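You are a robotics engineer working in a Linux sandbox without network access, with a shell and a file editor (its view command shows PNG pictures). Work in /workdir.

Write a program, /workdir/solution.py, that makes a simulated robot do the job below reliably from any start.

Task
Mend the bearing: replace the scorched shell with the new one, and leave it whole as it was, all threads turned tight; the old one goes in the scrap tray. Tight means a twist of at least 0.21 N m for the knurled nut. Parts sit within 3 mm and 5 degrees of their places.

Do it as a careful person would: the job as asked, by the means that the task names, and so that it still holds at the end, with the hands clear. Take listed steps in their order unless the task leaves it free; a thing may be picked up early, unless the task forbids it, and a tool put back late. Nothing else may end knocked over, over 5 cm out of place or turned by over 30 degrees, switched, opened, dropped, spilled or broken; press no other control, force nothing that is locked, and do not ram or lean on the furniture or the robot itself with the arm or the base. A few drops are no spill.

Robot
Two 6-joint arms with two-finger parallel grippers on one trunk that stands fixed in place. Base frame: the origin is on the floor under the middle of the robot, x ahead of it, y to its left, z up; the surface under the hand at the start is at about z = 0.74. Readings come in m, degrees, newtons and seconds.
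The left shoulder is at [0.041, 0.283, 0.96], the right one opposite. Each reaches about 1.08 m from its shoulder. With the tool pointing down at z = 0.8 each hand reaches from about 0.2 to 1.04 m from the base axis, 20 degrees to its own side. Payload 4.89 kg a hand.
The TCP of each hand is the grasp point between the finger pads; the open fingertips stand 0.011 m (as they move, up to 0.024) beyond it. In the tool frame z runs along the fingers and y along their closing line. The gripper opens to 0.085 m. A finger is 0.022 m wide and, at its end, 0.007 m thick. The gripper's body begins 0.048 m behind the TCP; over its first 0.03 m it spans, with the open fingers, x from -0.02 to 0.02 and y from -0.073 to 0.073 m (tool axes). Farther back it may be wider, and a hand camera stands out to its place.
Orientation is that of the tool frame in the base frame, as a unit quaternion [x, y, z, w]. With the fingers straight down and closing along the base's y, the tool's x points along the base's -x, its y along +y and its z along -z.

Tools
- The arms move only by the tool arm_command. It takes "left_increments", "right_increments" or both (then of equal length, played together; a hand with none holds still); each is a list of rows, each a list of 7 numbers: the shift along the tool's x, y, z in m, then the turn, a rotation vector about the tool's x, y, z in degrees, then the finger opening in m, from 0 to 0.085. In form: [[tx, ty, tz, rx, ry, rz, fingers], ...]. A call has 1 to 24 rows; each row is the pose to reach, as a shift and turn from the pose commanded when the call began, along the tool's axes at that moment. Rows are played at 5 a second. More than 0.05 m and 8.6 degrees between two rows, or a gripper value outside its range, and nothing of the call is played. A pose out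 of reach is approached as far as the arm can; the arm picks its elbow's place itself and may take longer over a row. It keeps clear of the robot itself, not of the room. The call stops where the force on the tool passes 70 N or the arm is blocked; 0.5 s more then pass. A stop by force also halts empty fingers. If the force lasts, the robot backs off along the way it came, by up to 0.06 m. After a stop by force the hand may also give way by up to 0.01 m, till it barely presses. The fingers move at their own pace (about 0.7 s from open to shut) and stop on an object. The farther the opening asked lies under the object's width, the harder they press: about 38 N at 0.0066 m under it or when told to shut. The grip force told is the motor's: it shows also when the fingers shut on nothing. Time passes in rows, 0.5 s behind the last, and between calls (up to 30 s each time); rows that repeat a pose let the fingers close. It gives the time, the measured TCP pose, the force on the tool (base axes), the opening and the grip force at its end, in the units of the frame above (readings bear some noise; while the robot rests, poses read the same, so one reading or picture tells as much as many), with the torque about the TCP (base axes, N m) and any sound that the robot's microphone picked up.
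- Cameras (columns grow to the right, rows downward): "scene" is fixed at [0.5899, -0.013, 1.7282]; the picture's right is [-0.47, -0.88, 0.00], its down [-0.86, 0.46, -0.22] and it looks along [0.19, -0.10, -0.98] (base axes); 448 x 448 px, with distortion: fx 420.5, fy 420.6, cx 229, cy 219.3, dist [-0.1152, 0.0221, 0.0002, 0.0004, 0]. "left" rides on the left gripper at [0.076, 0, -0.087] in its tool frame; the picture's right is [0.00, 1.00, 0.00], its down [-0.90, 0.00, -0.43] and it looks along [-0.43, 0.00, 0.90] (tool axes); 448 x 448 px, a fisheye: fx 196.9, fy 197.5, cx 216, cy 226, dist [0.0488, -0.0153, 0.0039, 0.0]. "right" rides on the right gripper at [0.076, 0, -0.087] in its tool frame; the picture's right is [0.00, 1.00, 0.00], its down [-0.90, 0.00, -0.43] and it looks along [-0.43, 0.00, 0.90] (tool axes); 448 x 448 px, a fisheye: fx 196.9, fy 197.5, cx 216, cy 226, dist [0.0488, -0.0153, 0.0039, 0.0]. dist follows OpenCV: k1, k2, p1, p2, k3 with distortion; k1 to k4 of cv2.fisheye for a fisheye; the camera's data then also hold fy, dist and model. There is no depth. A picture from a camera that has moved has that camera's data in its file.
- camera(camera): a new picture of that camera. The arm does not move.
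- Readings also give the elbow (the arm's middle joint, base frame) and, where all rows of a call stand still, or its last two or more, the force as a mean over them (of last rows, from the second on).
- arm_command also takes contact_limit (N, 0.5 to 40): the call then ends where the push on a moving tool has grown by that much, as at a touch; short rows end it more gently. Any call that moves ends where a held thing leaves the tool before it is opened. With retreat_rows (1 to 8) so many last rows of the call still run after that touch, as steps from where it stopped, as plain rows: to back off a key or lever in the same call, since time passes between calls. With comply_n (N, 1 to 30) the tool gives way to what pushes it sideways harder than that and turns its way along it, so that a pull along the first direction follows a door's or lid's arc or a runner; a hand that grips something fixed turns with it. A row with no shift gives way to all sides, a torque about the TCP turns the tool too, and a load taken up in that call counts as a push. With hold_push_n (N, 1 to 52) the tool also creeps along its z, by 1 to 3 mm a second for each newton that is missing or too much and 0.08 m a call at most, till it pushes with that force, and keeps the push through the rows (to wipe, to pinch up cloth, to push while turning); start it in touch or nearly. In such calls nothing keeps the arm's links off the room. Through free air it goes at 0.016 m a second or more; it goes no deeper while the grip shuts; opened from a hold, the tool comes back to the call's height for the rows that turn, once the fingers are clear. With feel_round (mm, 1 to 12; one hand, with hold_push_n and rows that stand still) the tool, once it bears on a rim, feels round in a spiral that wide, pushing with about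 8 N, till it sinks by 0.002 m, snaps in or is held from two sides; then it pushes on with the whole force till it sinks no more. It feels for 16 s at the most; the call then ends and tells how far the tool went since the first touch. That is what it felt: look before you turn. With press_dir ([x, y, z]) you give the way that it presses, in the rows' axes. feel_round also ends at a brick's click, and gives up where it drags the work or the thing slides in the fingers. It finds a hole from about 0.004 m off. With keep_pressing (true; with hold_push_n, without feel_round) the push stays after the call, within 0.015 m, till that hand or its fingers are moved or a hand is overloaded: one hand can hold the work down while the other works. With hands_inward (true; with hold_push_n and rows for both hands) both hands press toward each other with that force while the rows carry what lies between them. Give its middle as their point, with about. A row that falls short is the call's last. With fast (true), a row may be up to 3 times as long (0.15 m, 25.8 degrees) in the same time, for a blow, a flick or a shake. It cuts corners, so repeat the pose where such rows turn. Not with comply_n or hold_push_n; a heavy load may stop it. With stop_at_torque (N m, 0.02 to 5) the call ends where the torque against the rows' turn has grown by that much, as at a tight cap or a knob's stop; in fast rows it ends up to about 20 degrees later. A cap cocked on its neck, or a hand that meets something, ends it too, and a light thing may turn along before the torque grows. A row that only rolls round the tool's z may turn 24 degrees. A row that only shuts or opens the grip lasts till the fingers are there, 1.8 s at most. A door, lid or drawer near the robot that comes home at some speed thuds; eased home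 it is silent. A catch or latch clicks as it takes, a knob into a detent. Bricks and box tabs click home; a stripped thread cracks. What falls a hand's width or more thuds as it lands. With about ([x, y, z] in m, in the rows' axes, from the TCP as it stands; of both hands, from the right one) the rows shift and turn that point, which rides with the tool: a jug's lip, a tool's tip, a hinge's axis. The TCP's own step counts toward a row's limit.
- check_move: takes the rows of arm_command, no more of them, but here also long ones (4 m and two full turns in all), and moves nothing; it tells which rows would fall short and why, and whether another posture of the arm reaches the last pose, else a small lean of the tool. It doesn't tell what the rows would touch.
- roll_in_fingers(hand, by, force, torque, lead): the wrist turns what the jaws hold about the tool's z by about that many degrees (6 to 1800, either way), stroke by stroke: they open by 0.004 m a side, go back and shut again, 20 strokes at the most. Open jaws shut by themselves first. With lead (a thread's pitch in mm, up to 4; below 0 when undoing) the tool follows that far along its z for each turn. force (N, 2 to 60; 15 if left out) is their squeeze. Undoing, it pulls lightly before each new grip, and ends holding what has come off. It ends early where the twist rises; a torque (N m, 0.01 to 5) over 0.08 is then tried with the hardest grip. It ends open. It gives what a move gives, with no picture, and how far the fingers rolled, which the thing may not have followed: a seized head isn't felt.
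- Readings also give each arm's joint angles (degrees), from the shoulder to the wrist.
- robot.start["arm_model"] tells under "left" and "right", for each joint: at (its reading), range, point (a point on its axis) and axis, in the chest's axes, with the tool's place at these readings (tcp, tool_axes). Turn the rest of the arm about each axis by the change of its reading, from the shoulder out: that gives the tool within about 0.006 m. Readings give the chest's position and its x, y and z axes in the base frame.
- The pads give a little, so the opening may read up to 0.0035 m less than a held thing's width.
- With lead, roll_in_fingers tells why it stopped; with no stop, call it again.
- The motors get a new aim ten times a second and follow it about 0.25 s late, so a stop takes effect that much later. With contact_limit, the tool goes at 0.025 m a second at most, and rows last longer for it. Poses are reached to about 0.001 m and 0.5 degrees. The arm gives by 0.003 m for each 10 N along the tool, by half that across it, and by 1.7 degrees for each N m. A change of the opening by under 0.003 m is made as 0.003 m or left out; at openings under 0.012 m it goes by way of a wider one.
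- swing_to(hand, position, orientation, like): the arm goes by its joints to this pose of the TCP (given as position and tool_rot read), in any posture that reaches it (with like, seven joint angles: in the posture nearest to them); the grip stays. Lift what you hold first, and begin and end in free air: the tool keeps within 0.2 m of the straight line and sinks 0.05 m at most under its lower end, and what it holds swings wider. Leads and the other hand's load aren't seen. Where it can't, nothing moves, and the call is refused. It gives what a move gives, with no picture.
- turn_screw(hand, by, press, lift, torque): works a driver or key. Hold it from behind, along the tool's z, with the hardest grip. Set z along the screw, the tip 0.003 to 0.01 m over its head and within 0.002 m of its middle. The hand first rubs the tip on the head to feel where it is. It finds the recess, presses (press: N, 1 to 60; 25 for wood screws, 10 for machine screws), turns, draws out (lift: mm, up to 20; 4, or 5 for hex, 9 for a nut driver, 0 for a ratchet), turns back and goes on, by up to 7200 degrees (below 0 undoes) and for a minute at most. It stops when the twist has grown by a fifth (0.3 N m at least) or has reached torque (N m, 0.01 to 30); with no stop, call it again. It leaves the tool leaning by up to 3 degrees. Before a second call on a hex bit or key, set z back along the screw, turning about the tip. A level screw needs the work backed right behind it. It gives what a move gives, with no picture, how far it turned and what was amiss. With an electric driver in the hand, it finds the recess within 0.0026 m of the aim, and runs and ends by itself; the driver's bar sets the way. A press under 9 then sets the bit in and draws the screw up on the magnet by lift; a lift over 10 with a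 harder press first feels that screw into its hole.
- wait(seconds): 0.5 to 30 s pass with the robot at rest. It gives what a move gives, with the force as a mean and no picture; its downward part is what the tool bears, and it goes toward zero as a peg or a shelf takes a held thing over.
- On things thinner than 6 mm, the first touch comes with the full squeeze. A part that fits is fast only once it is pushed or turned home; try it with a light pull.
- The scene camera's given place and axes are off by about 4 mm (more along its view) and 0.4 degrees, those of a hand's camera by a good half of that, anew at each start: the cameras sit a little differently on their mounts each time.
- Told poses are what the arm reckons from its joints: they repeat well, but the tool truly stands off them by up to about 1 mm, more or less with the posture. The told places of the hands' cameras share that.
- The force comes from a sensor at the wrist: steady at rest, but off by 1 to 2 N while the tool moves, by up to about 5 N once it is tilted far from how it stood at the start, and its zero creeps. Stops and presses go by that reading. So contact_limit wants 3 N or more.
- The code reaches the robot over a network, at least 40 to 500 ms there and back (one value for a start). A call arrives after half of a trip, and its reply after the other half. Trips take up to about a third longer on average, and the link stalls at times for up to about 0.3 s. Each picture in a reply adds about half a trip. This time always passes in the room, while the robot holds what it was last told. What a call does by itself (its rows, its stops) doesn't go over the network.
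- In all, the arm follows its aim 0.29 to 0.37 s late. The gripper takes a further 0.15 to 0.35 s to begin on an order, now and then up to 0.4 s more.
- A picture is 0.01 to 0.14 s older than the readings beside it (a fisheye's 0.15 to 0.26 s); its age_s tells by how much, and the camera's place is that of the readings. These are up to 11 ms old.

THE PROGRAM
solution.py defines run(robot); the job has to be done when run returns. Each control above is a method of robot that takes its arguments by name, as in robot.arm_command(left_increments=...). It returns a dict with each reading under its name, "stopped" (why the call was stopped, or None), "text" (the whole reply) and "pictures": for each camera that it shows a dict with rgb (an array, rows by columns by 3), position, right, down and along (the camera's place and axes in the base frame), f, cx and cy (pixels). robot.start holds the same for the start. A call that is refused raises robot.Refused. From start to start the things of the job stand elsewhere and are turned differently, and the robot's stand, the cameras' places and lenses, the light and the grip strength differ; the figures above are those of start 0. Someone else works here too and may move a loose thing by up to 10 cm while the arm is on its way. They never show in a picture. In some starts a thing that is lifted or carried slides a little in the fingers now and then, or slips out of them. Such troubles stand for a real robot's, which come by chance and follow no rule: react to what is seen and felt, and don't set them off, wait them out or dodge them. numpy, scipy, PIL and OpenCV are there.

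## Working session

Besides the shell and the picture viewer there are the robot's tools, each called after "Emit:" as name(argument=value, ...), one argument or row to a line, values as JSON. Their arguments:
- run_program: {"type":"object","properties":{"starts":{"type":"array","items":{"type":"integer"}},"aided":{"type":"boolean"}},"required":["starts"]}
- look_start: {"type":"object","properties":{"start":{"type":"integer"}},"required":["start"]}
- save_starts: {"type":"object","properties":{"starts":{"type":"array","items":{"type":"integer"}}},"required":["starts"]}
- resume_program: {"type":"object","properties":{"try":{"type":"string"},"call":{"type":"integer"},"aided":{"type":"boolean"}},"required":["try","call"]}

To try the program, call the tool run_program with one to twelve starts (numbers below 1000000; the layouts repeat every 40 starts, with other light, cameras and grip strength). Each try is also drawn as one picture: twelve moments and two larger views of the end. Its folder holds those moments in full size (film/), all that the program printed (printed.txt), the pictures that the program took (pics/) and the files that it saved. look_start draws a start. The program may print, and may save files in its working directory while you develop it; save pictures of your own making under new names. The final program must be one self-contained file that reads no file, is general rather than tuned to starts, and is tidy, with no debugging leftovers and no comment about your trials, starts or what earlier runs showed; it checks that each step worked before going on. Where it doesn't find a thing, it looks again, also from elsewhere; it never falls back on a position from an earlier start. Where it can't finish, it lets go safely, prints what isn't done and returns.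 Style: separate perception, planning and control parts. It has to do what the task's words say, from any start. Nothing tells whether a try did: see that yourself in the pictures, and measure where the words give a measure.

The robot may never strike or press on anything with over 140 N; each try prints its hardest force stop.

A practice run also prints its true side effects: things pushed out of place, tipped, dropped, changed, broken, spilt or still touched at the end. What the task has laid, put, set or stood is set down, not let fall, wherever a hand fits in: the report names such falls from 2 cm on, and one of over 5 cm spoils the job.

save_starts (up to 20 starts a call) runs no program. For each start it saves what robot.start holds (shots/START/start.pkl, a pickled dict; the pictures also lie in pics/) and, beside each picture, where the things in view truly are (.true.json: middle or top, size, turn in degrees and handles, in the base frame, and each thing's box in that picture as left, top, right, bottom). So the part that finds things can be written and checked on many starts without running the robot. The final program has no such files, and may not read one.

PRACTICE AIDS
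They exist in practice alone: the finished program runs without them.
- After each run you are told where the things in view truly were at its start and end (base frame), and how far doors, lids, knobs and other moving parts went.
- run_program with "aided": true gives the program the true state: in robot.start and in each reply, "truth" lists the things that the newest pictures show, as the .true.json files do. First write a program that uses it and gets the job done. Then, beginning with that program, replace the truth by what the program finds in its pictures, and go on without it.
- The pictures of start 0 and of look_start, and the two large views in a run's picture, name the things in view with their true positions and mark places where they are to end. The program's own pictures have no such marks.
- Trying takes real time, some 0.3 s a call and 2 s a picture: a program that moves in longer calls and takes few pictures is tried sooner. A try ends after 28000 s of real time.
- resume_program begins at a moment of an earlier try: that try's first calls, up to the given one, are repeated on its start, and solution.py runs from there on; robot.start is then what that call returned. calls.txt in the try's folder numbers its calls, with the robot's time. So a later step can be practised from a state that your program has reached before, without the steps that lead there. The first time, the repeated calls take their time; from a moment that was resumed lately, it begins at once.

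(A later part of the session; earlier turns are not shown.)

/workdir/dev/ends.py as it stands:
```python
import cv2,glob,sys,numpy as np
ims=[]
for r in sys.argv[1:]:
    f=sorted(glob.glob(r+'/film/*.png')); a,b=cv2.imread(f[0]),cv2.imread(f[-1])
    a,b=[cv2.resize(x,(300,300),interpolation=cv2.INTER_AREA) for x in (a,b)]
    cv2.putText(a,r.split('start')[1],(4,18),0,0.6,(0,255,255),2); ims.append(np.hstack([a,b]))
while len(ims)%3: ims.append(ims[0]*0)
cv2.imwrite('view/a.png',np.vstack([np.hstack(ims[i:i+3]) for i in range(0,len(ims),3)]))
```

View /workdir/view/a.png

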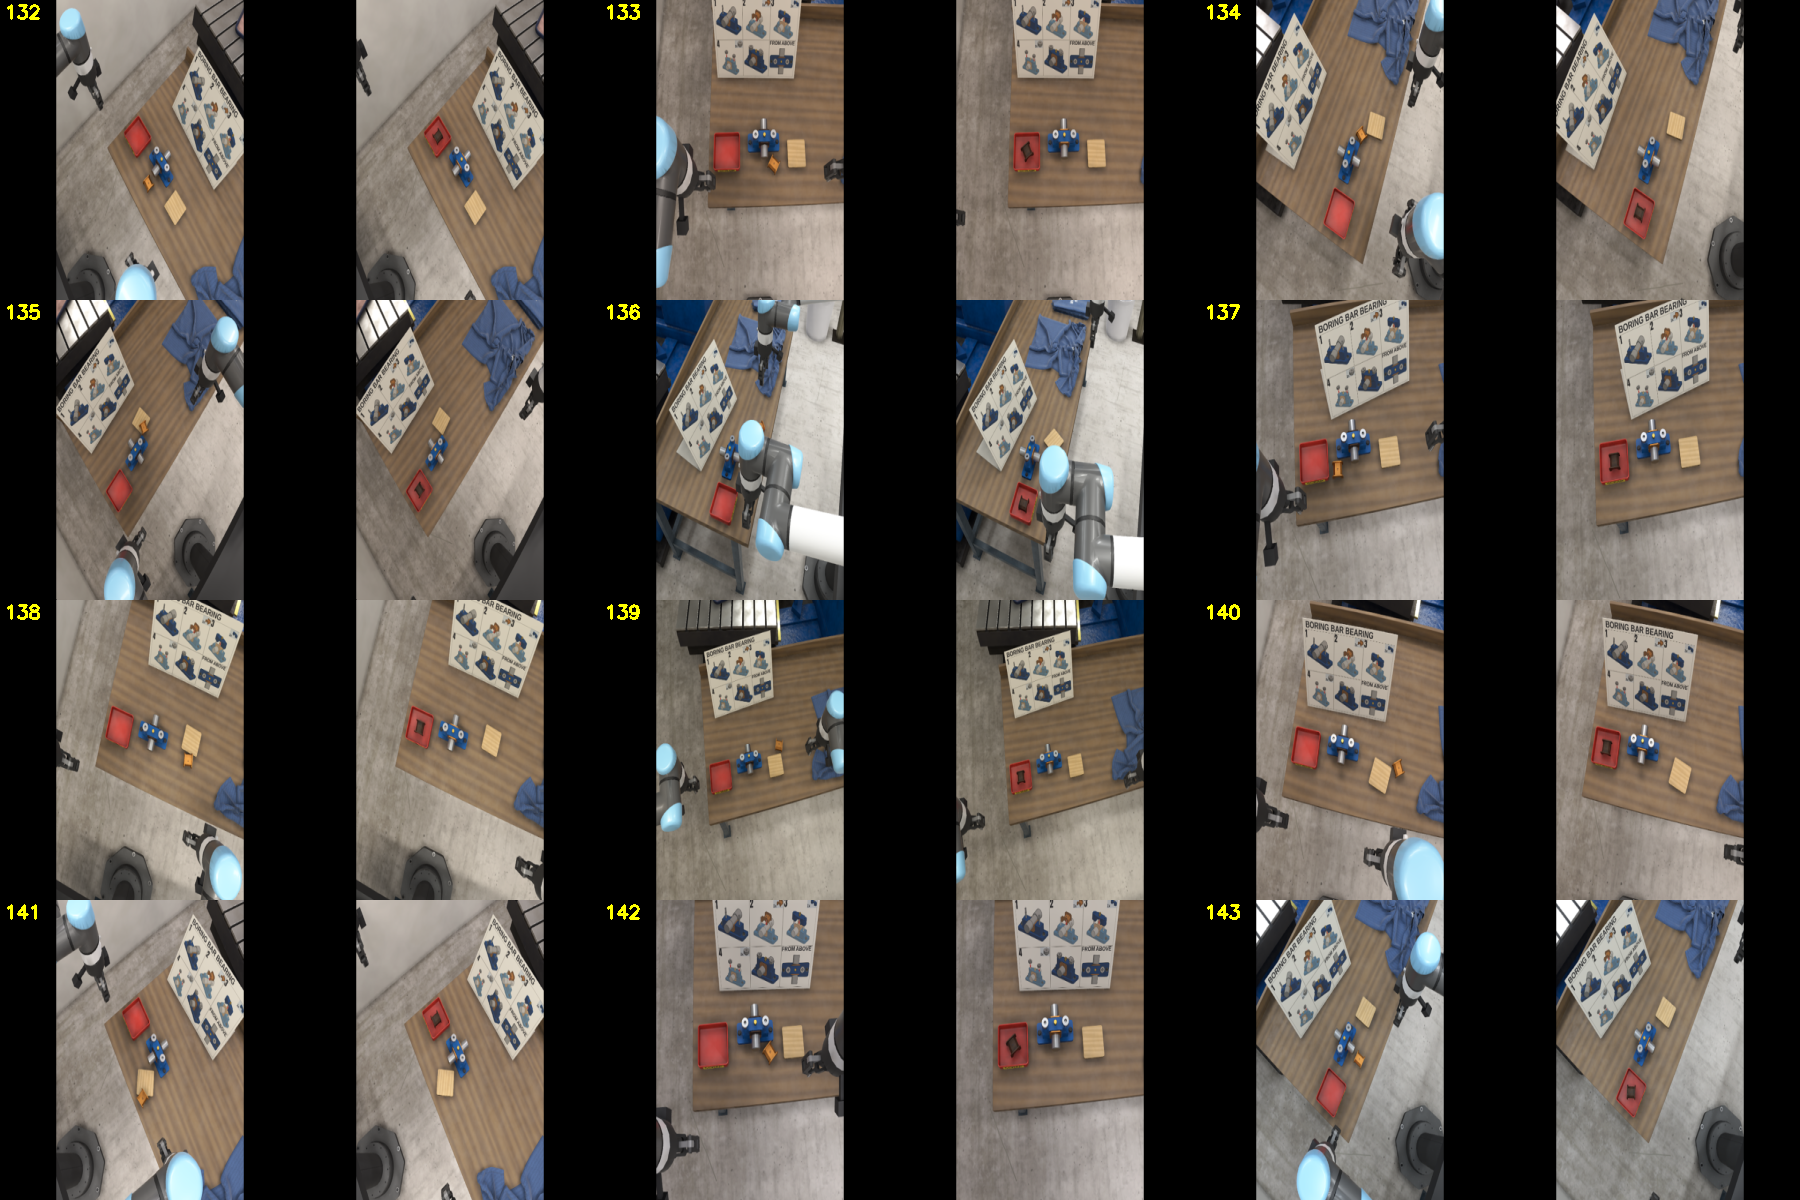

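Emit:
run_program(
  starts=[144,145,146,147,148,149,150,151,152,153,154,155],
)

```text
start 144: the program ran to its end; ended at 727 s after 339 calls; force stops 0; side effects: none; picture: runs/036_start144/film.png
truly, at the start (base frame, m): new shell middle [0.804, -0.107, 0.768], turned -91.0 degrees; bearing cap middle [0.81, -0.01, 0.808], turned -90.0 degrees; knurled nut middle [0.81, 0.032, 0.824], turned -90.0 degrees; knurled nut middle [0.81, -0.052, 0.824], turned -90.0 degrees; scorched shell middle [0.81, -0.01, 0.8], turned -90.0 degrees; scrap tray top [0.78, 0.175, 0.744], turned -90.0 degrees
truly, at the end (base frame, m): new shell middle [0.81, -0.01, 0.8], turned -90.0 degrees; bearing cap middle [0.81, -0.01, 0.808], turned -90.0 degrees; knurled nut middle [0.81, 0.032, 0.824], turned 1.0 degrees; knurled nut middle [0.81, -0.052, 0.824], turned -17.0 degrees; scorched shell middle [0.779, 0.179, 0.758], turned -90.0 degrees; scrap tray top [0.78, 0.175, 0.744], turned -90.0 degrees
Done: find and measure the bearing.
Done: unscrew the first nut.
Done: unscrew the second nut.
Done: take the cap off.
Done: put the scorched shell in the scrap tray.
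Done: seat the new shell.
Done: put the cap on.
Done: screw the first nut on tight.
Done: screw the second nut on tight.
Done: check that the first nut is still tight.
Done: check that the scorched shell is still in the tray.

start 145: the program ran to its end; ended at 650 s after 326 calls; force stops 0; side effects: none; picture: runs/036_start145/film.png
truly, at the start (base frame, m): new shell middle [0.669, -0.149, 0.761], turned 180.0 degrees; bearing cap middle [0.81, 0.04, 0.808], turned -90.0 degrees; knurled nut middle [0.81, 0.082, 0.824], turned -90.0 degrees; knurled nut middle [0.81, -0.002, 0.824], turned -90.0 degrees; scorched shell middle [0.81, 0.04, 0.8], turned -90.0 degrees; scrap tray top [0.78, 0.225, 0.744], turned -90.0 degrees; parts board middle [0.74, -0.124, 0.747], turned -71.0 degrees; scrap tray middle [0.78, 0.225, 0.756], turned -90.0 degrees
truly, at the end (base frame, m): new shell middle [0.811, 0.04, 0.8], turned -90.0 degrees; bearing cap middle [0.81, 0.04, 0.808], turned -90.0 degrees; knurled nut middle [0.81, 0.082, 0.824], turned -51.0 degrees; knurled nut middle [0.81, -0.002, 0.824], turned -72.0 degrees; scorched shell middle [0.78, 0.225, 0.758], turned -90.0 degrees; scrap tray top [0.78, 0.225, 0.744], turned -90.0 degrees; scrap tray middle [0.78, 0.225, 0.756], turned -90.0 degrees
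Done: find and measure the bearing.
Done: unscrew the first nut.
Done: unscrew the second nut.
Done: take the cap off.
Done: put the scorched shell in the scrap tray.
Trying again: the fingers did not shut on the new shell.
Done: seat the new shell.
Done: put the cap on.
Done: screw the first nut on tight.
Done: screw the second nut on tight.
Done: check that the first nut is still tight.
Done: check that the scorched shell is still in the tray.

start 146: the program ran to its end; ended at 788 s after 336 calls; force stops 0; side effects: none; picture: runs/036_start146/film.png
truly, at the start (base frame, m): new shell middle [0.754, -0.252, 0.761], turned 107.0 degrees; bearing cap middle [0.81, -0.01, 0.808], turned -90.0 degrees; knurled nut middle [0.81, 0.032, 0.824], turned -90.0 degrees; knurled nut middle [0.81, -0.052, 0.824], turned -90.0 degrees; scorched shell middle [0.81, -0.01, 0.8], turned -90.0 degrees; scrap tray top [0.78, 0.175, 0.744], turned -90.0 degrees; scrap tray middle [0.78, 0.175, 0.756], turned -90.0 degrees; parts board middle [0.754, -0.172, 0.747], turned -103.0 degrees
truly, at the end (base frame, m): new shell middle [0.81, -0.01, 0.8], turned -90.0 degrees; bearing cap middle [0.81, -0.01, 0.808], turned -90.0 degrees; knurled nut middle [0.81, 0.032, 0.824], turned 6.0 degrees; knurled nut middle [0.81, -0.052, 0.824], turned 9.0 degrees; scorched shell middle [0.78, 0.175, 0.758], turned -90.0 degrees; scrap tray top [0.78, 0.175, 0.744], turned -90.0 degrees
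Done: find and measure the bearing.
Done: unscrew the first nut.
Done: unscrew the second nut.
Done: take the cap off.
Done: put the scorched shell in the scrap tray.
Done: seat the new shell.
Done: put the cap on.
Done: screw the first nut on tight.
Done: screw the second nut on tight.
Done: check that the first nut is still tight.
Done: check that the scorched shell is still in the tray.

start 147: the program ran to its end; ended at 692 s after 329 calls; force stops 0; side effects: none; picture: runs/036_start147/film.png
truly, at the start (base frame, m): new shell middle [0.725, 0.006, 0.754], turned -117.0 degrees; bearing cap middle [0.81, 0.09, 0.808], turned -90.0 degrees; knurled nut middle [0.81, 0.132, 0.824], turned -90.0 degrees; knurled nut middle [0.81, 0.048, 0.824], turned -90.0 degrees; scorched shell middle [0.81, 0.09, 0.8], turned -90.0 degrees; scrap tray top [0.78, 0.275, 0.744], turned -90.0 degrees; scrap tray middle [0.78, 0.275, 0.756], turned -90.0 degrees
truly, at the end (base frame, m): new shell middle [0.81, 0.09, 0.8], turned -90.0 degrees; bearing cap middle [0.809, 0.09, 0.808], turned -90.0 degrees; knurled nut middle [0.81, 0.132, 0.824], turned -42.0 degrees; knurled nut middle [0.81, 0.048, 0.824], turned 2.0 degrees; scorched shell middle [0.78, 0.275, 0.758], turned -60.0 degrees; scrap tray top [0.78, 0.275, 0.744], turned -90.0 degrees; scrap tray middle [0.78, 0.275, 0.756], turned -90.0 degrees
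Done: find and measure the bearing.
Done: unscrew the first nut.
Done: unscrew the second nut.
Done: take the cap off.
Done: put the scorched shell in the scrap tray.
Trying again: the new shell slipped out of the fingers.
Done: seat the new shell.
Done: put the cap on.
Done: screw the first nut on tight.
Done: screw the second nut on tight.
Done: check that the first nut is still tight.
Done: check that the scorched shell is still in the tray.

start 148: the program ran to its end; ended at 757 s after 350 calls; force stops 0; side effects: none; picture: runs/036_start148/film.png
truly, at the start (base frame, m): new shell middle [0.634, 0.016, 0.754], turned -12.0 degrees; bearing cap middle [0.58, -0.071, 0.808], turned -45.0 degrees; knurled nut middle [0.55, -0.041, 0.824], turned -45.0 degrees; knurled nut middle [0.61, -0.1, 0.824], turned -45.0 degrees; scorched shell middle [0.58, -0.071, 0.8], turned -45.0 degrees; scrap tray top [0.428, 0.039, 0.744], turned -45.0 degrees; parts board middle [0.668, -0.216, 0.747], turned -45.0 degrees; scrap tray middle [0.428, 0.039, 0.756], turned -45.0 degrees; leaflet middle [0.816, 0.189, 0.873], turned -42.0 degrees
truly, at the end (base frame, m): new shell middle [0.58, -0.071, 0.8], turned -45.0 degrees; bearing cap middle [0.581, -0.071, 0.808], turned -45.0 degrees; knurled nut middle [0.55, -0.041, 0.824], turned 54.0 degrees; knurled nut middle [0.61, -0.1, 0.824], turned 25.0 degrees; scorched shell middle [0.427, 0.039, 0.758], turned -45.0 degrees; scrap tray top [0.428, 0.039, 0.744], turned -45.0 degrees; parts board middle [0.668, -0.216, 0.747], turned -45.0 degrees; leaflet middle [0.816, 0.189, 0.873], turned -42.0 degrees
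Done: find and measure the bearing.
Done: unscrew the first nut.
Done: unscrew the second nut.
Done: take the cap off.
Done: put the scorched shell in the scrap tray.
Done: seat the new shell.
Done: put the cap on.
Done: screw the first nut on tight.
Done: screw the second nut on tight.
Done: check that the first nut is still tight.
Done: check that the scorched shell is still in the tray.

start 149: the program ran to its end; ended at 692 s after 333 calls; force stops 0; side effects: none; picture: runs/036_start149/film.png
truly, at the start (base frame, m): new shell middle [0.665, -0.155, 0.754], turned -16.0 degrees; bearing cap middle [0.81, 0.04, 0.808], turned -90.0 degrees; knurled nut middle [0.81, 0.082, 0.824], turned -90.0 degrees; knurled nut middle [0.81, -0.002, 0.824], turned -90.0 degrees; scorched shell middle [0.81, 0.04, 0.8], turned -90.0 degrees; scrap tray top [0.78, 0.225, 0.744], turned -90.0 degrees; scrap tray middle [0.78, 0.225, 0.756], turned -90.0 degrees; parts board middle [0.702, -0.07, 0.747], turned -75.0 degrees
truly, at the end (base frame, m): new shell middle [0.81, 0.04, 0.8], turned 90.0 degrees; bearing cap middle [0.81, 0.04, 0.808], turned -90.0 degrees; knurled nut middle [0.81, 0.082, 0.824], turned 8.0 degrees; knurled nut middle [0.81, -0.002, 0.824], turned 11.0 degrees; scorched shell middle [0.78, 0.224, 0.758], turned -60.0 degrees; scrap tray top [0.78, 0.225, 0.744], turned -90.0 degrees; scrap tray middle [0.78, 0.225, 0.756], turned -90.0 degrees
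Done: find and measure the bearing.
Done: unscrew the first nut.
Done: unscrew the second nut.
Trying again: the cap slipped out of the fingers.
Done: take the cap off.
Done: put the scorched shell in the scrap tray.
Done: seat the new shell.
Done: put the cap on.
Done: screw the first nut on tight.
Done: screw the second nut on tight.
Done: check that the first nut is still tight.
Done: check that the scorched shell is still in the tray.

start 150: the program ran to its end; ended at 778 s after 338 calls; force stops 0; side effects: none; picture: runs/036_start150/film.png
truly, at the start (base frame, m): new shell middle [0.927, -0.147, 0.762], turned -19.0 degrees; bearing cap middle [0.81, 0.09, 0.808], turned -90.0 degrees; knurled nut middle [0.81, 0.132, 0.824], turned -90.0 degrees; knurled nut middle [0.81, 0.048, 0.824], turned -90.0 degrees; scorched shell middle [0.81, 0.09, 0.8], turned -90.0 degrees; scrap tray top [0.78, 0.275, 0.744], turned -90.0 degrees; scrap tray middle [0.78, 0.275, 0.756], turned -90.0 degrees; parts board middle [0.876, -0.092, 0.747], turned -96.0 degrees
truly, at the end (base frame, m): new shell middle [0.81, 0.09, 0.8], turned -90.0 degrees; bearing cap middle [0.81, 0.089, 0.808], turned -90.0 degrees; knurled nut middle [0.81, 0.132, 0.824], turned 1.0 degrees; knurled nut middle [0.81, 0.048, 0.824], turned -13.0 degrees; scorched shell middle [0.781, 0.276, 0.758], turned -60.0 degrees; scrap tray top [0.78, 0.275, 0.744], turned -90.0 degrees; scrap tray middle [0.78, 0.275, 0.756], turned -90.0 degrees
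Done: find and measure the bearing.
Done: unscrew the first nut.
Done: unscrew the second nut.
Done: take the cap off.
Done: put the scorched shell in the scrap tray.
Done: seat the new shell.
Done: put the cap on.
Done: screw the first nut on tight.
Done: screw the second nut on tight.
Done: check that the first nut is still tight.
Done: check that the scorched shell is still in the tray.

start 151: the program ran to its end; ended at 722 s after 313 calls; force stops 0; side effects: none; picture: runs/036_start151/film.png
truly, at the start (base frame, m): new shell middle [0.737, -0.091, 0.762], turned 95.0 degrees; bearing cap middle [0.81, -0.01, 0.808], turned -90.0 degrees; knurled nut middle [0.81, 0.032, 0.824], turned -90.0 degrees; knurled nut middle [0.81, -0.052, 0.824], turned -90.0 degrees; scorched shell middle [0.81, -0.01, 0.8], turned -90.0 degrees; scrap tray top [0.78, 0.175, 0.744], turned -90.0 degrees; scrap tray middle [0.78, 0.175, 0.756], turned -90.0 degrees; parts board middle [0.722, -0.135, 0.747], turned -108.0 degrees
truly, at the end (base frame, m): new shell middle [0.81, -0.01, 0.8], turned 90.0 degrees; bearing cap middle [0.81, -0.01, 0.808], turned -90.0 degrees; knurled nut middle [0.81, 0.032, 0.824], turned 158.0 degrees; knurled nut middle [0.81, -0.052, 0.824], turned -103.0 degrees; scorched shell middle [0.781, 0.175, 0.758], turned -90.0 degrees; scrap tray top [0.78, 0.175, 0.744], turned -90.0 degrees
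Done: find and measure the bearing.
Done: unscrew the first nut.
Done: unscrew the second nut.
Done: take the cap off.
Done: put the scorched shell in the scrap tray.
Done: seat the new shell.
Done: put the cap on.
Done: screw the first nut on tight.
Done: screw the second nut on tight.
Done: check that the first nut is still tight.
Done: check that the scorched shell is still in the tray.

start 152: the program ran to its end; ended at 646 s after 341 calls; force stops 0; side effects: none; picture: runs/036_start152/film.png
truly, at the start (base frame, m): new shell middle [0.715, 0.037, 0.754], turned -123.0 degrees; bearing cap middle [0.81, -0.01, 0.808], turned -90.0 degrees; knurled nut middle [0.81, 0.032, 0.824], turned -90.0 degrees; knurled nut middle [0.81, -0.052, 0.824], turned -90.0 degrees; scorched shell middle [0.81, -0.01, 0.8], turned -90.0 degrees; scrap tray top [0.78, 0.175, 0.744], turned -90.0 degrees; parts board middle [0.77, -0.175, 0.747], turned -90.0 degrees; scrap tray middle [0.78, 0.175, 0.756], turned -90.0 degrees
truly, at the end (base frame, m): new shell middle [0.81, -0.01, 0.8], turned 90.0 degrees; bearing cap middle [0.81, -0.01, 0.808], turned -91.0 degrees; knurled nut middle [0.81, 0.032, 0.824], turned -95.0 degrees; knurled nut middle [0.81, -0.052, 0.824], turned 23.0 degrees; scorched shell middle [0.781, 0.175, 0.758], turned -90.0 degrees; scrap tray top [0.78, 0.175, 0.744], turned -90.0 degrees
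Done: find and measure the bearing.
Done: unscrew the first nut.
Done: unscrew the second nut.
Done: take the cap off.
Done: put the scorched shell in the scrap tray.
Done: seat the new shell.
Trying again: the cap slipped out of the fingers.
Done: put the cap on.
Done: screw the first nut on tight.
Done: screw the second nut on tight.
Done: check that the first nut is still tight.
Done: check that the scorched shell is still in the tray.

start 153: the program ran to its end; ended at 843 s after 415 calls; force stops 0; side effects: none; picture: runs/036_start153/film.png
truly, at the start (base frame, m): new shell middle [0.766, -0.254, 0.754], turned 179.0 degrees; bearing cap middle [0.81, -0.01, 0.808], turned -90.0 degrees; knurled nut middle [0.81, 0.032, 0.824], turned -90.0 degrees; knurled nut middle [0.81, -0.052, 0.824], turned -90.0 degrees; scorched shell middle [0.81, -0.01, 0.8], turned -90.0 degrees; scrap tray top [0.78, 0.175, 0.744], turned -90.0 degrees; scrap tray middle [0.78, 0.175, 0.756], turned -90.0 degrees; parts board middle [0.77, -0.175, 0.747], turned -90.0 degrees
truly, at the end (base frame, m): new shell middle [0.81, -0.01, 0.8], turned 90.0 degrees; bearing cap middle [0.81, -0.01, 0.808], turned -90.0 degrees; knurled nut middle [0.81, 0.032, 0.824], turned 79.0 degrees; knurled nut middle [0.81, -0.052, 0.824], turned 30.0 degrees; scorched shell middle [0.781, 0.174, 0.758], turned -90.0 degrees; scrap tray top [0.78, 0.175, 0.744], turned -90.0 degrees
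Done: find and measure the bearing.
Done: unscrew the first nut.
Trying again: the second nut slipped out of the fingers.
Done: unscrew the second nut.
Done: take the cap off.
Done: put the scorched shell in the scrap tray.
Trying again: the new shell slipped out of the fingers.
Trying again: the fingers did not shut on the new shell.
Trying again: the new shell slipped out of the fingers.
Done: seat the new shell.
Done: put the cap on.
Trying again: the first nut slipped out of the fingers.
Done: screw the first nut on tight.
Done: screw the second nut on tight.
Done: check that the first nut is still tight.
Done: check that the scorched shell is still in the tray.

start 154: the program ran to its end; ended at 634 s after 319 calls; force stops 0; side effects: none; picture: runs/036_start154/film.png
truly, at the start (base frame, m): new shell middle [0.689, -0.223, 0.754], turned -95.0 degrees; bearing cap middle [0.81, -0.01, 0.808], turned -90.0 degrees; knurled nut middle [0.81, 0.032, 0.824], turned -90.0 degrees; knurled nut middle [0.81, -0.052, 0.824], turned -90.0 degrees; scorched shell middle [0.81, -0.01, 0.8], turned -90.0 degrees; scrap tray top [0.78, 0.175, 0.744], turned -90.0 degrees; scrap tray middle [0.78, 0.175, 0.756], turned -90.0 degrees; parts board middle [0.77, -0.175, 0.747], turned -90.0 degrees
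truly, at the end (base frame, m): new shell middle [0.81, -0.01, 0.8], turned -90.0 degrees; bearing cap middle [0.81, -0.01, 0.808], turned -90.0 degrees; knurled nut middle [0.81, 0.032, 0.824], turned -38.0 degrees; knurled nut middle [0.81, -0.052, 0.824], turned -34.0 degrees; scorched shell middle [0.781, 0.175, 0.758], turned -90.0 degrees; scrap tray top [0.78, 0.175, 0.744], turned -90.0 degrees
Done: find and measure the bearing.
Done: unscrew the first nut.
Done: unscrew the second nut.
Done: take the cap off.
Done: put the scorched shell in the scrap tray.
Done: seat the new shell.
Done: put the cap on.
Trying again: the fingers did not shut on the first nut.
Done: screw the first nut on tight.
Done: screw the second nut on tight.
Done: check that the first nut is still tight.
Done: check that the scorched shell is still in the tray.

start 155: the program ran to its end; ended at 666 s after 335 calls; force stops 0; side effects: none; picture: runs/036_start155/film.png
truly, at the start (base frame, m): new shell middle [0.86, -0.122, 0.754], turned -8.0 degrees; bearing cap middle [0.81, -0.01, 0.808], turned -90.0 degrees; knurled nut middle [0.81, 0.032, 0.824], turned -90.0 degrees; knurled nut middle [0.81, -0.052, 0.824], turned -90.0 degrees; scorched shell middle [0.81, -0.01, 0.8], turned -90.0 degrees; scrap tray top [0.78, 0.175, 0.744], turned -90.0 degrees; scrap tray middle [0.78, 0.175, 0.756], turned -90.0 degrees; parts board middle [0.77, -0.175, 0.747], turned -90.0 degrees
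truly, at the end (base frame, m): new shell middle [0.81, -0.01, 0.8], turned 90.0 degrees; bearing cap middle [0.809, -0.009, 0.808], turned -90.0 degrees; knurled nut middle [0.81, 0.032, 0.824], turned 5.0 degrees; knurled nut middle [0.81, -0.052, 0.824], turned 20.0 degrees; scorched shell middle [0.78, 0.175, 0.758], turned -90.0 degrees; scrap tray top [0.78, 0.175, 0.744], turned -90.0 degrees
Done: find and measure the bearing.
Done: unscrew the first nut.
Done: unscrew the second nut.
Done: take the cap off.
Done: put the scorched shell in the scrap tray.
Done: seat the new shell.
Done: put the cap on.
Done: screw the first nut on tight.
Done: screw the second nut on tight.
Done: check that the first nut is still tight.
Done: check that the scorched shell is still in the tray.
```

```bash
cd /workdir && grep -nE "open\(|pickle|imwrite|imread|truth|TRACE|debug|np\.save|np\.load|json" solution.py; echo ---; grep -nE "^import|^from" solution.py; echo ---; grep -nE "print\(" solution.py; echo ---; grep -niE "#.*(start [0-9]|trial|earlier run|run [0-9]|try [0-9])" solution.py; echo ---; sed -n 1,50p solution.py
```

```text
---
6:from collections import namedtuple
7:from itertools import islice, product
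9:import cv2
10:import numpy as np
11:from scipy import ndimage
12:from scipy.spatial import ConvexHull, KDTree
13:from scipy.spatial.transform import Rotation
---
1883:                print(f'Trying again: {mishap}.')
2085:                print(f'While clearing away: {trouble}.')
2095:            print(f'Done: {name}.')
2098:        print(f'Giving up: {reason}. Not done: {"; ".join(step[0] for step in to_do)}.')
---
---
"""Mend a split bearing: nuts off, cap off, swap the upper shell, cap on, nuts on and tight.

Lengths are in metres and angles in degrees unless a name says otherwise. A pose is a 4 x 4 matrix.
The file has five parts: geometry, part models, perception, planning and control; the job follows them.
"""
from collections import namedtuple
from itertools import islice, product

import cv2
import numpy as np
from scipy import ndimage
from scipy.spatial import ConvexHull, KDTree
from scipy.spatial.transform import Rotation

MM = 0.001


# ======================================================================================================
# Geometry
# ======================================================================================================

def pose(position=(0, 0, 0), rotation=None):
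    result = np.eye(4)
    result[:3, 3] = position
    if rotation is not None:
        result[:3, :3] = rotation
    return result


def shift(x=0.0, y=0.0, z=0.0):
    return pose((x, y, z))


def turn(axis, degrees):
    """A turn about 'x', 'y', 'z' or about a vector."""
    vector = np.eye(3)['xyz'.index(axis)] if isinstance(axis, str) else unit(axis)
    return pose(rotation=Rotation.from_rotvec(vector * np.radians(degrees)).as_matrix())


def small_motion(step):
    """The pose for three shifts (m) followed by a rotation vector (rad)."""
    return pose(step[:3], Rotation.from_rotvec(step[3:]).as_matrix())


def motion_of(frame):
    """The inverse of small_motion."""
    return np.r_[frame[:3, 3], Rotation.from_matrix(frame[:3, :3]).as_rotvec()]


def inverse(frame):
```

```bash
cd /workdir && python3 dev/ends.py runs/036_start* && ls runs/036_start153 && tail -n 25 runs/036_start153/calls.txt | cut -c1-260; echo; grep -nE "TIGHT|0\.27|def tighten|def twist" solution.py; echo; for r in 034 035 036; do for d in runs/${r}_start*; do s=$(grep -c "slipped" $d/printed.txt); m=$(grep -c "did not shut" $d/printed.txt); o=$(grep -E "Trying again|Giving|While" $d/printed.txt | grep -vcE "slipped|did not shut"); n=$(grep -c "^Done" $d/printed.txt); echo "$(basename $d) slips=$s missed=$m other=$o done=$n"; done; done
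```

```text
calls.txt
film
film.png
pics
printed.txt
solution.py
391 807.5 s arm_command
392 808.9 s arm_command
393 810.3 s arm_command
394 811.7 s arm_command
395 814.5 s arm_command
396 815.7 s arm_command
397 817.6 s arm_command
398 818.7 s wait
399 820.0 s arm_command
400 821.4 s arm_command
401 822.8 s arm_command
402 824.1 s arm_command
403 825.5 s arm_command
404 826.9 s arm_command
405 828.2 s arm_command
406 829.6 s arm_command
407 830.9 s arm_command
408 832.3 s arm_command
409 834.3 s arm_command
410 835.4 s wait
411 835.5 s camera
412 838.0 s arm_command
413 839.0 s wait
414 839.1 s camera
415 842.8 s arm_command

546:    return {'table': (np.abs(warmth + 0.01) < 0.15) & (np.abs(skew) < 0.12) & (brightness > -0.9) & (brightness < 0.27),
547:            'wood': (warmth > -0.12) & (warmth < 0.25) & (skew < 0.03) & (brightness >= 0.27),
967:    SLOPE, TALLEST, NEARBY = 2.75, 0.27, 0.08
1416:    def twist(self):
1628:    RESISTANCE, AIM_TWIST, LEAST_TWIST = 0.1, 0.35, 0.27
1667:    def tighten(self):

034_start120 slips=0 missed=1 other=0 done=11
034_start121 slips=0 missed=0 other=0 done=11
034_start122 slips=0 missed=0 other=0 done=11
034_start123 slips=3 missed=0 other=0 done=11
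034_start124 slips=1 missed=0 other=0 done=11
034_start125 slips=0 missed=0 other=0 done=11
034_start126 slips=1 missed=1 other=0 done=11
034_start127 slips=0 missed=1 other=0 done=11
034_start128 slips=1 missed=1 other=0 done=11
034_start129 slips=0 missed=0 other=0 done=11
034_start130 slips=0 missed=0 other=0 done=11
034_start131 slips=1 missed=1 other=0 done=11
035_start132 slips=0 missed=0 other=0 done=11
035_start133 slips=2 missed=1 other=0 done=11
035_start134 slips=0 missed=0 other=0 done=11
035_start135 slips=0 missed=0 other=0 done=11
035_start136 slips=0 missed=0 other=0 done=11
035_start137 slips=1 missed=0 other=0 done=11
035_start138 slips=0 missed=0 other=0 done=11
035_start139 slips=1 missed=0 other=0 done=11
035_start140 slips=0 missed=0 other=0 done=11
035_start141 slips=0 missed=0 other=0 done=11
035_start142 slips=0 missed=1 other=0 done=11
035_start143 slips=0 missed=0 other=0 done=11
036_start144 slips=0 missed=0 other=0 done=11
036_start145 slips=0 missed=1 other=0 done=11
036_start146 slips=0 missed=0 other=0 done=11
036_start147 slips=1 missed=0 other=0 done=11
036_start148 slips=0 missed=0 other=0 done=11
036_start149 slips=1 missed=0 other=0 done=11
036_start150 slips=0 missed=0 other=0 done=11
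036_start151 slips=0 missed=0 other=0 done=11
036_start152 slips=1 missed=0 other=0 done=11
036_start153 slips=4 missed=1 other=0 done=11
036_start154 slips=0 missed=1 other=0 done=11
036_start155 slips=0 missed=0 other=0 done=11
```

View /workdir/view/a.png

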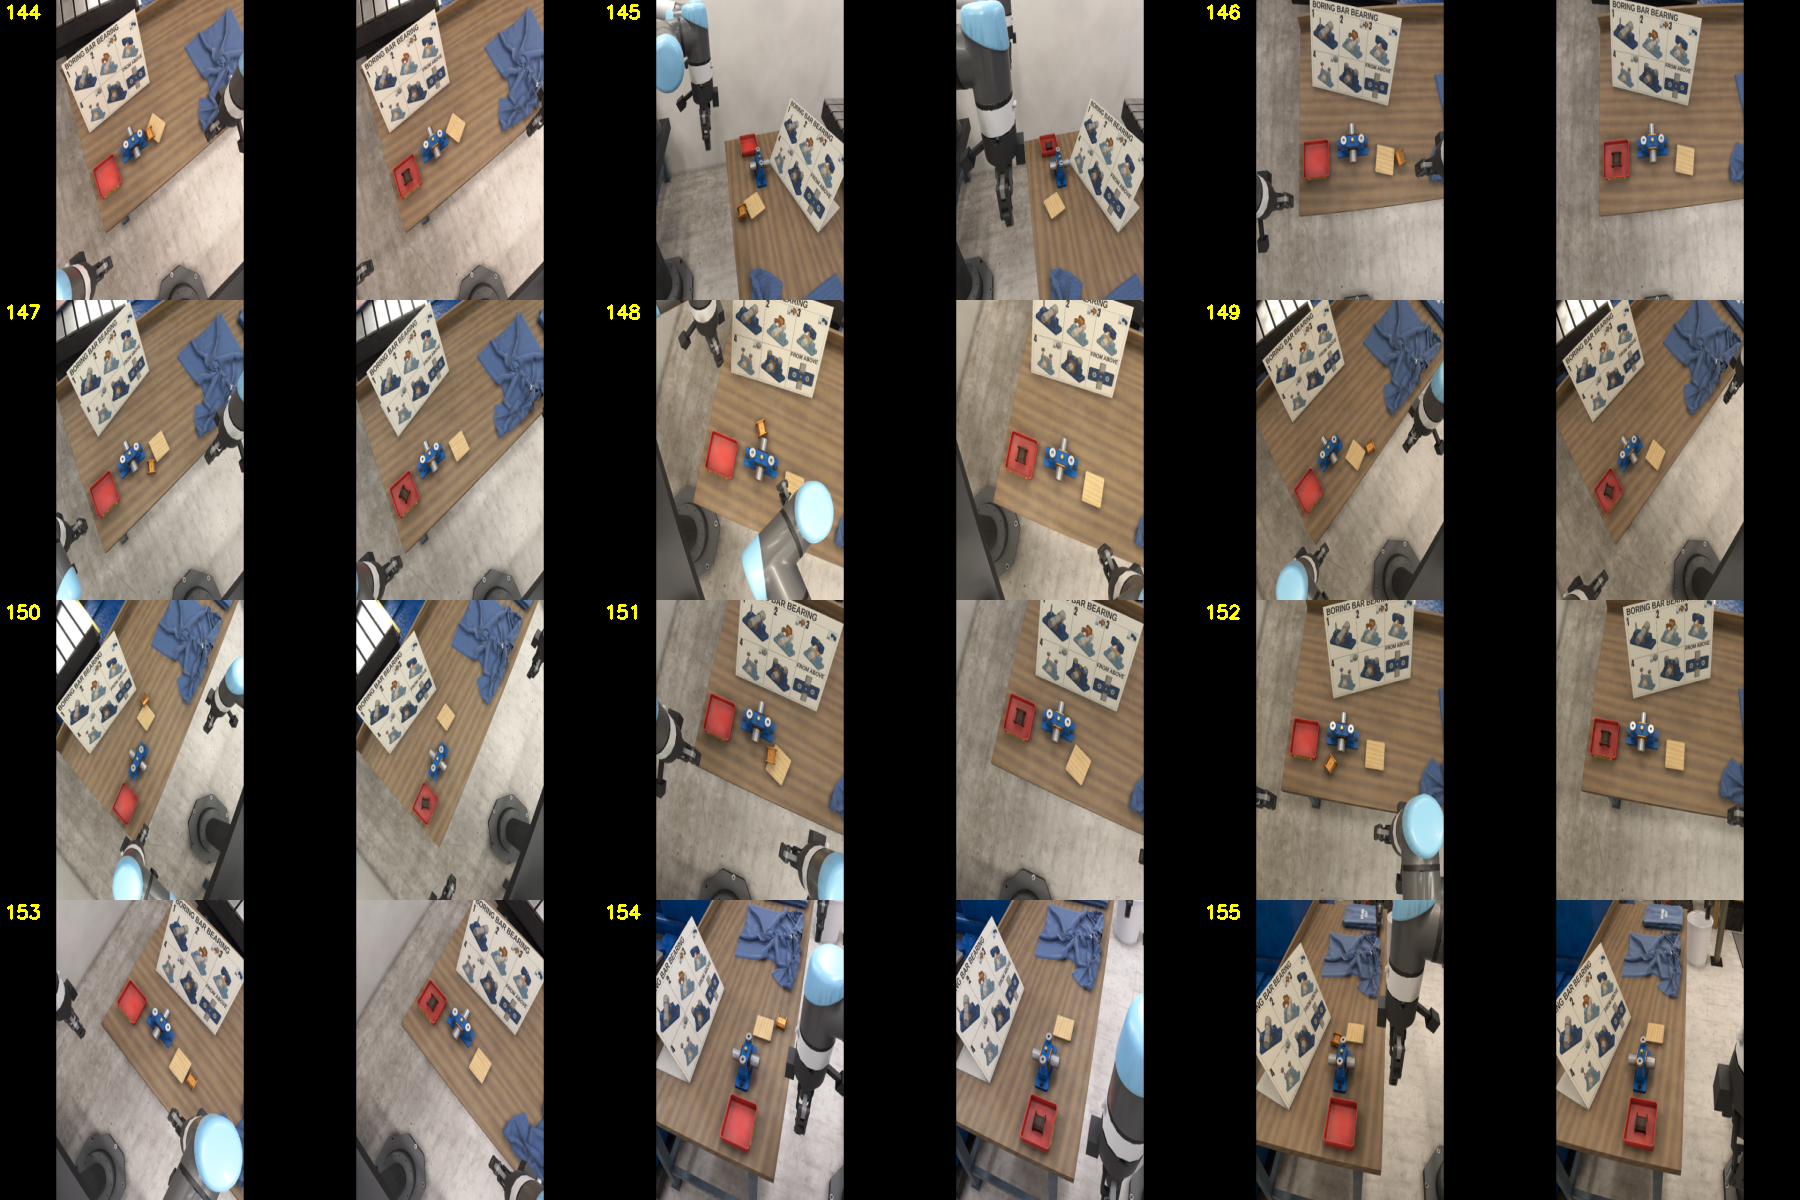

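```bash
cd /workdir && sed -n 1664,1695p solution.py && grep -n "tighten()" solution.py && md5sum solution.py runs/036_start155/solution.py runs/034_start120/solution.py
```

```text
                return
        raise Mishap('the nut did not come off')

    def tighten(self):
        """Turns the nut on in small steps with the hardest grip; gives the greatest twist that it took."""
        self.arm.grip(self.OPEN)
        idle = self.arm.twist
        if self.arm.roll > self.STROKE_END - 90:
            self.arm.roll_by(-120)
        self.arm.settle()
        idle = (idle + self.arm.twist) / 2
        self.arm.grip(self.HARD)
        twists = [0.0]
        while twists[-1] < self.AIM_TWIST and len(twists) <= (36 if max(twists) > 0.12 else 18):
            self.arm.roll_by(2.5, row=1.25)
            twists.append(self.arm.twist - idle)
        self.arm.grip(self.OPEN)
        return max(twists)

    def run_down(self):
        """Screws the nut between the fingers on till it is tight; gives the number of turns that this took."""
        turned = 0.0
        for _ in range(18):
            self.wind_back(1)
            angle, resisted = self.stroke(1, stop_at_torque=self.RESISTANCE)
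            turned += angle
            if (resisted or turned > 7 * 360) and self.tighten() > self.LEAST_TWIST:
                return turned / 360
        raise Mishap('the nut did not get tight')


# ======================================================================================================
1690:            if (resisted or turned > 7 * 360) and self.tighten() > self.LEAST_TWIST:
2070:        twist = Threads(self.main).tighten()
71a1cff1f842986524f86e0f06d84fce  solution.py
71a1cff1f842986524f86e0f06d84fce  runs/036_start155/solution.py
71a1cff1f842986524f86e0f06d84fce  runs/034_start120/solution.py
```

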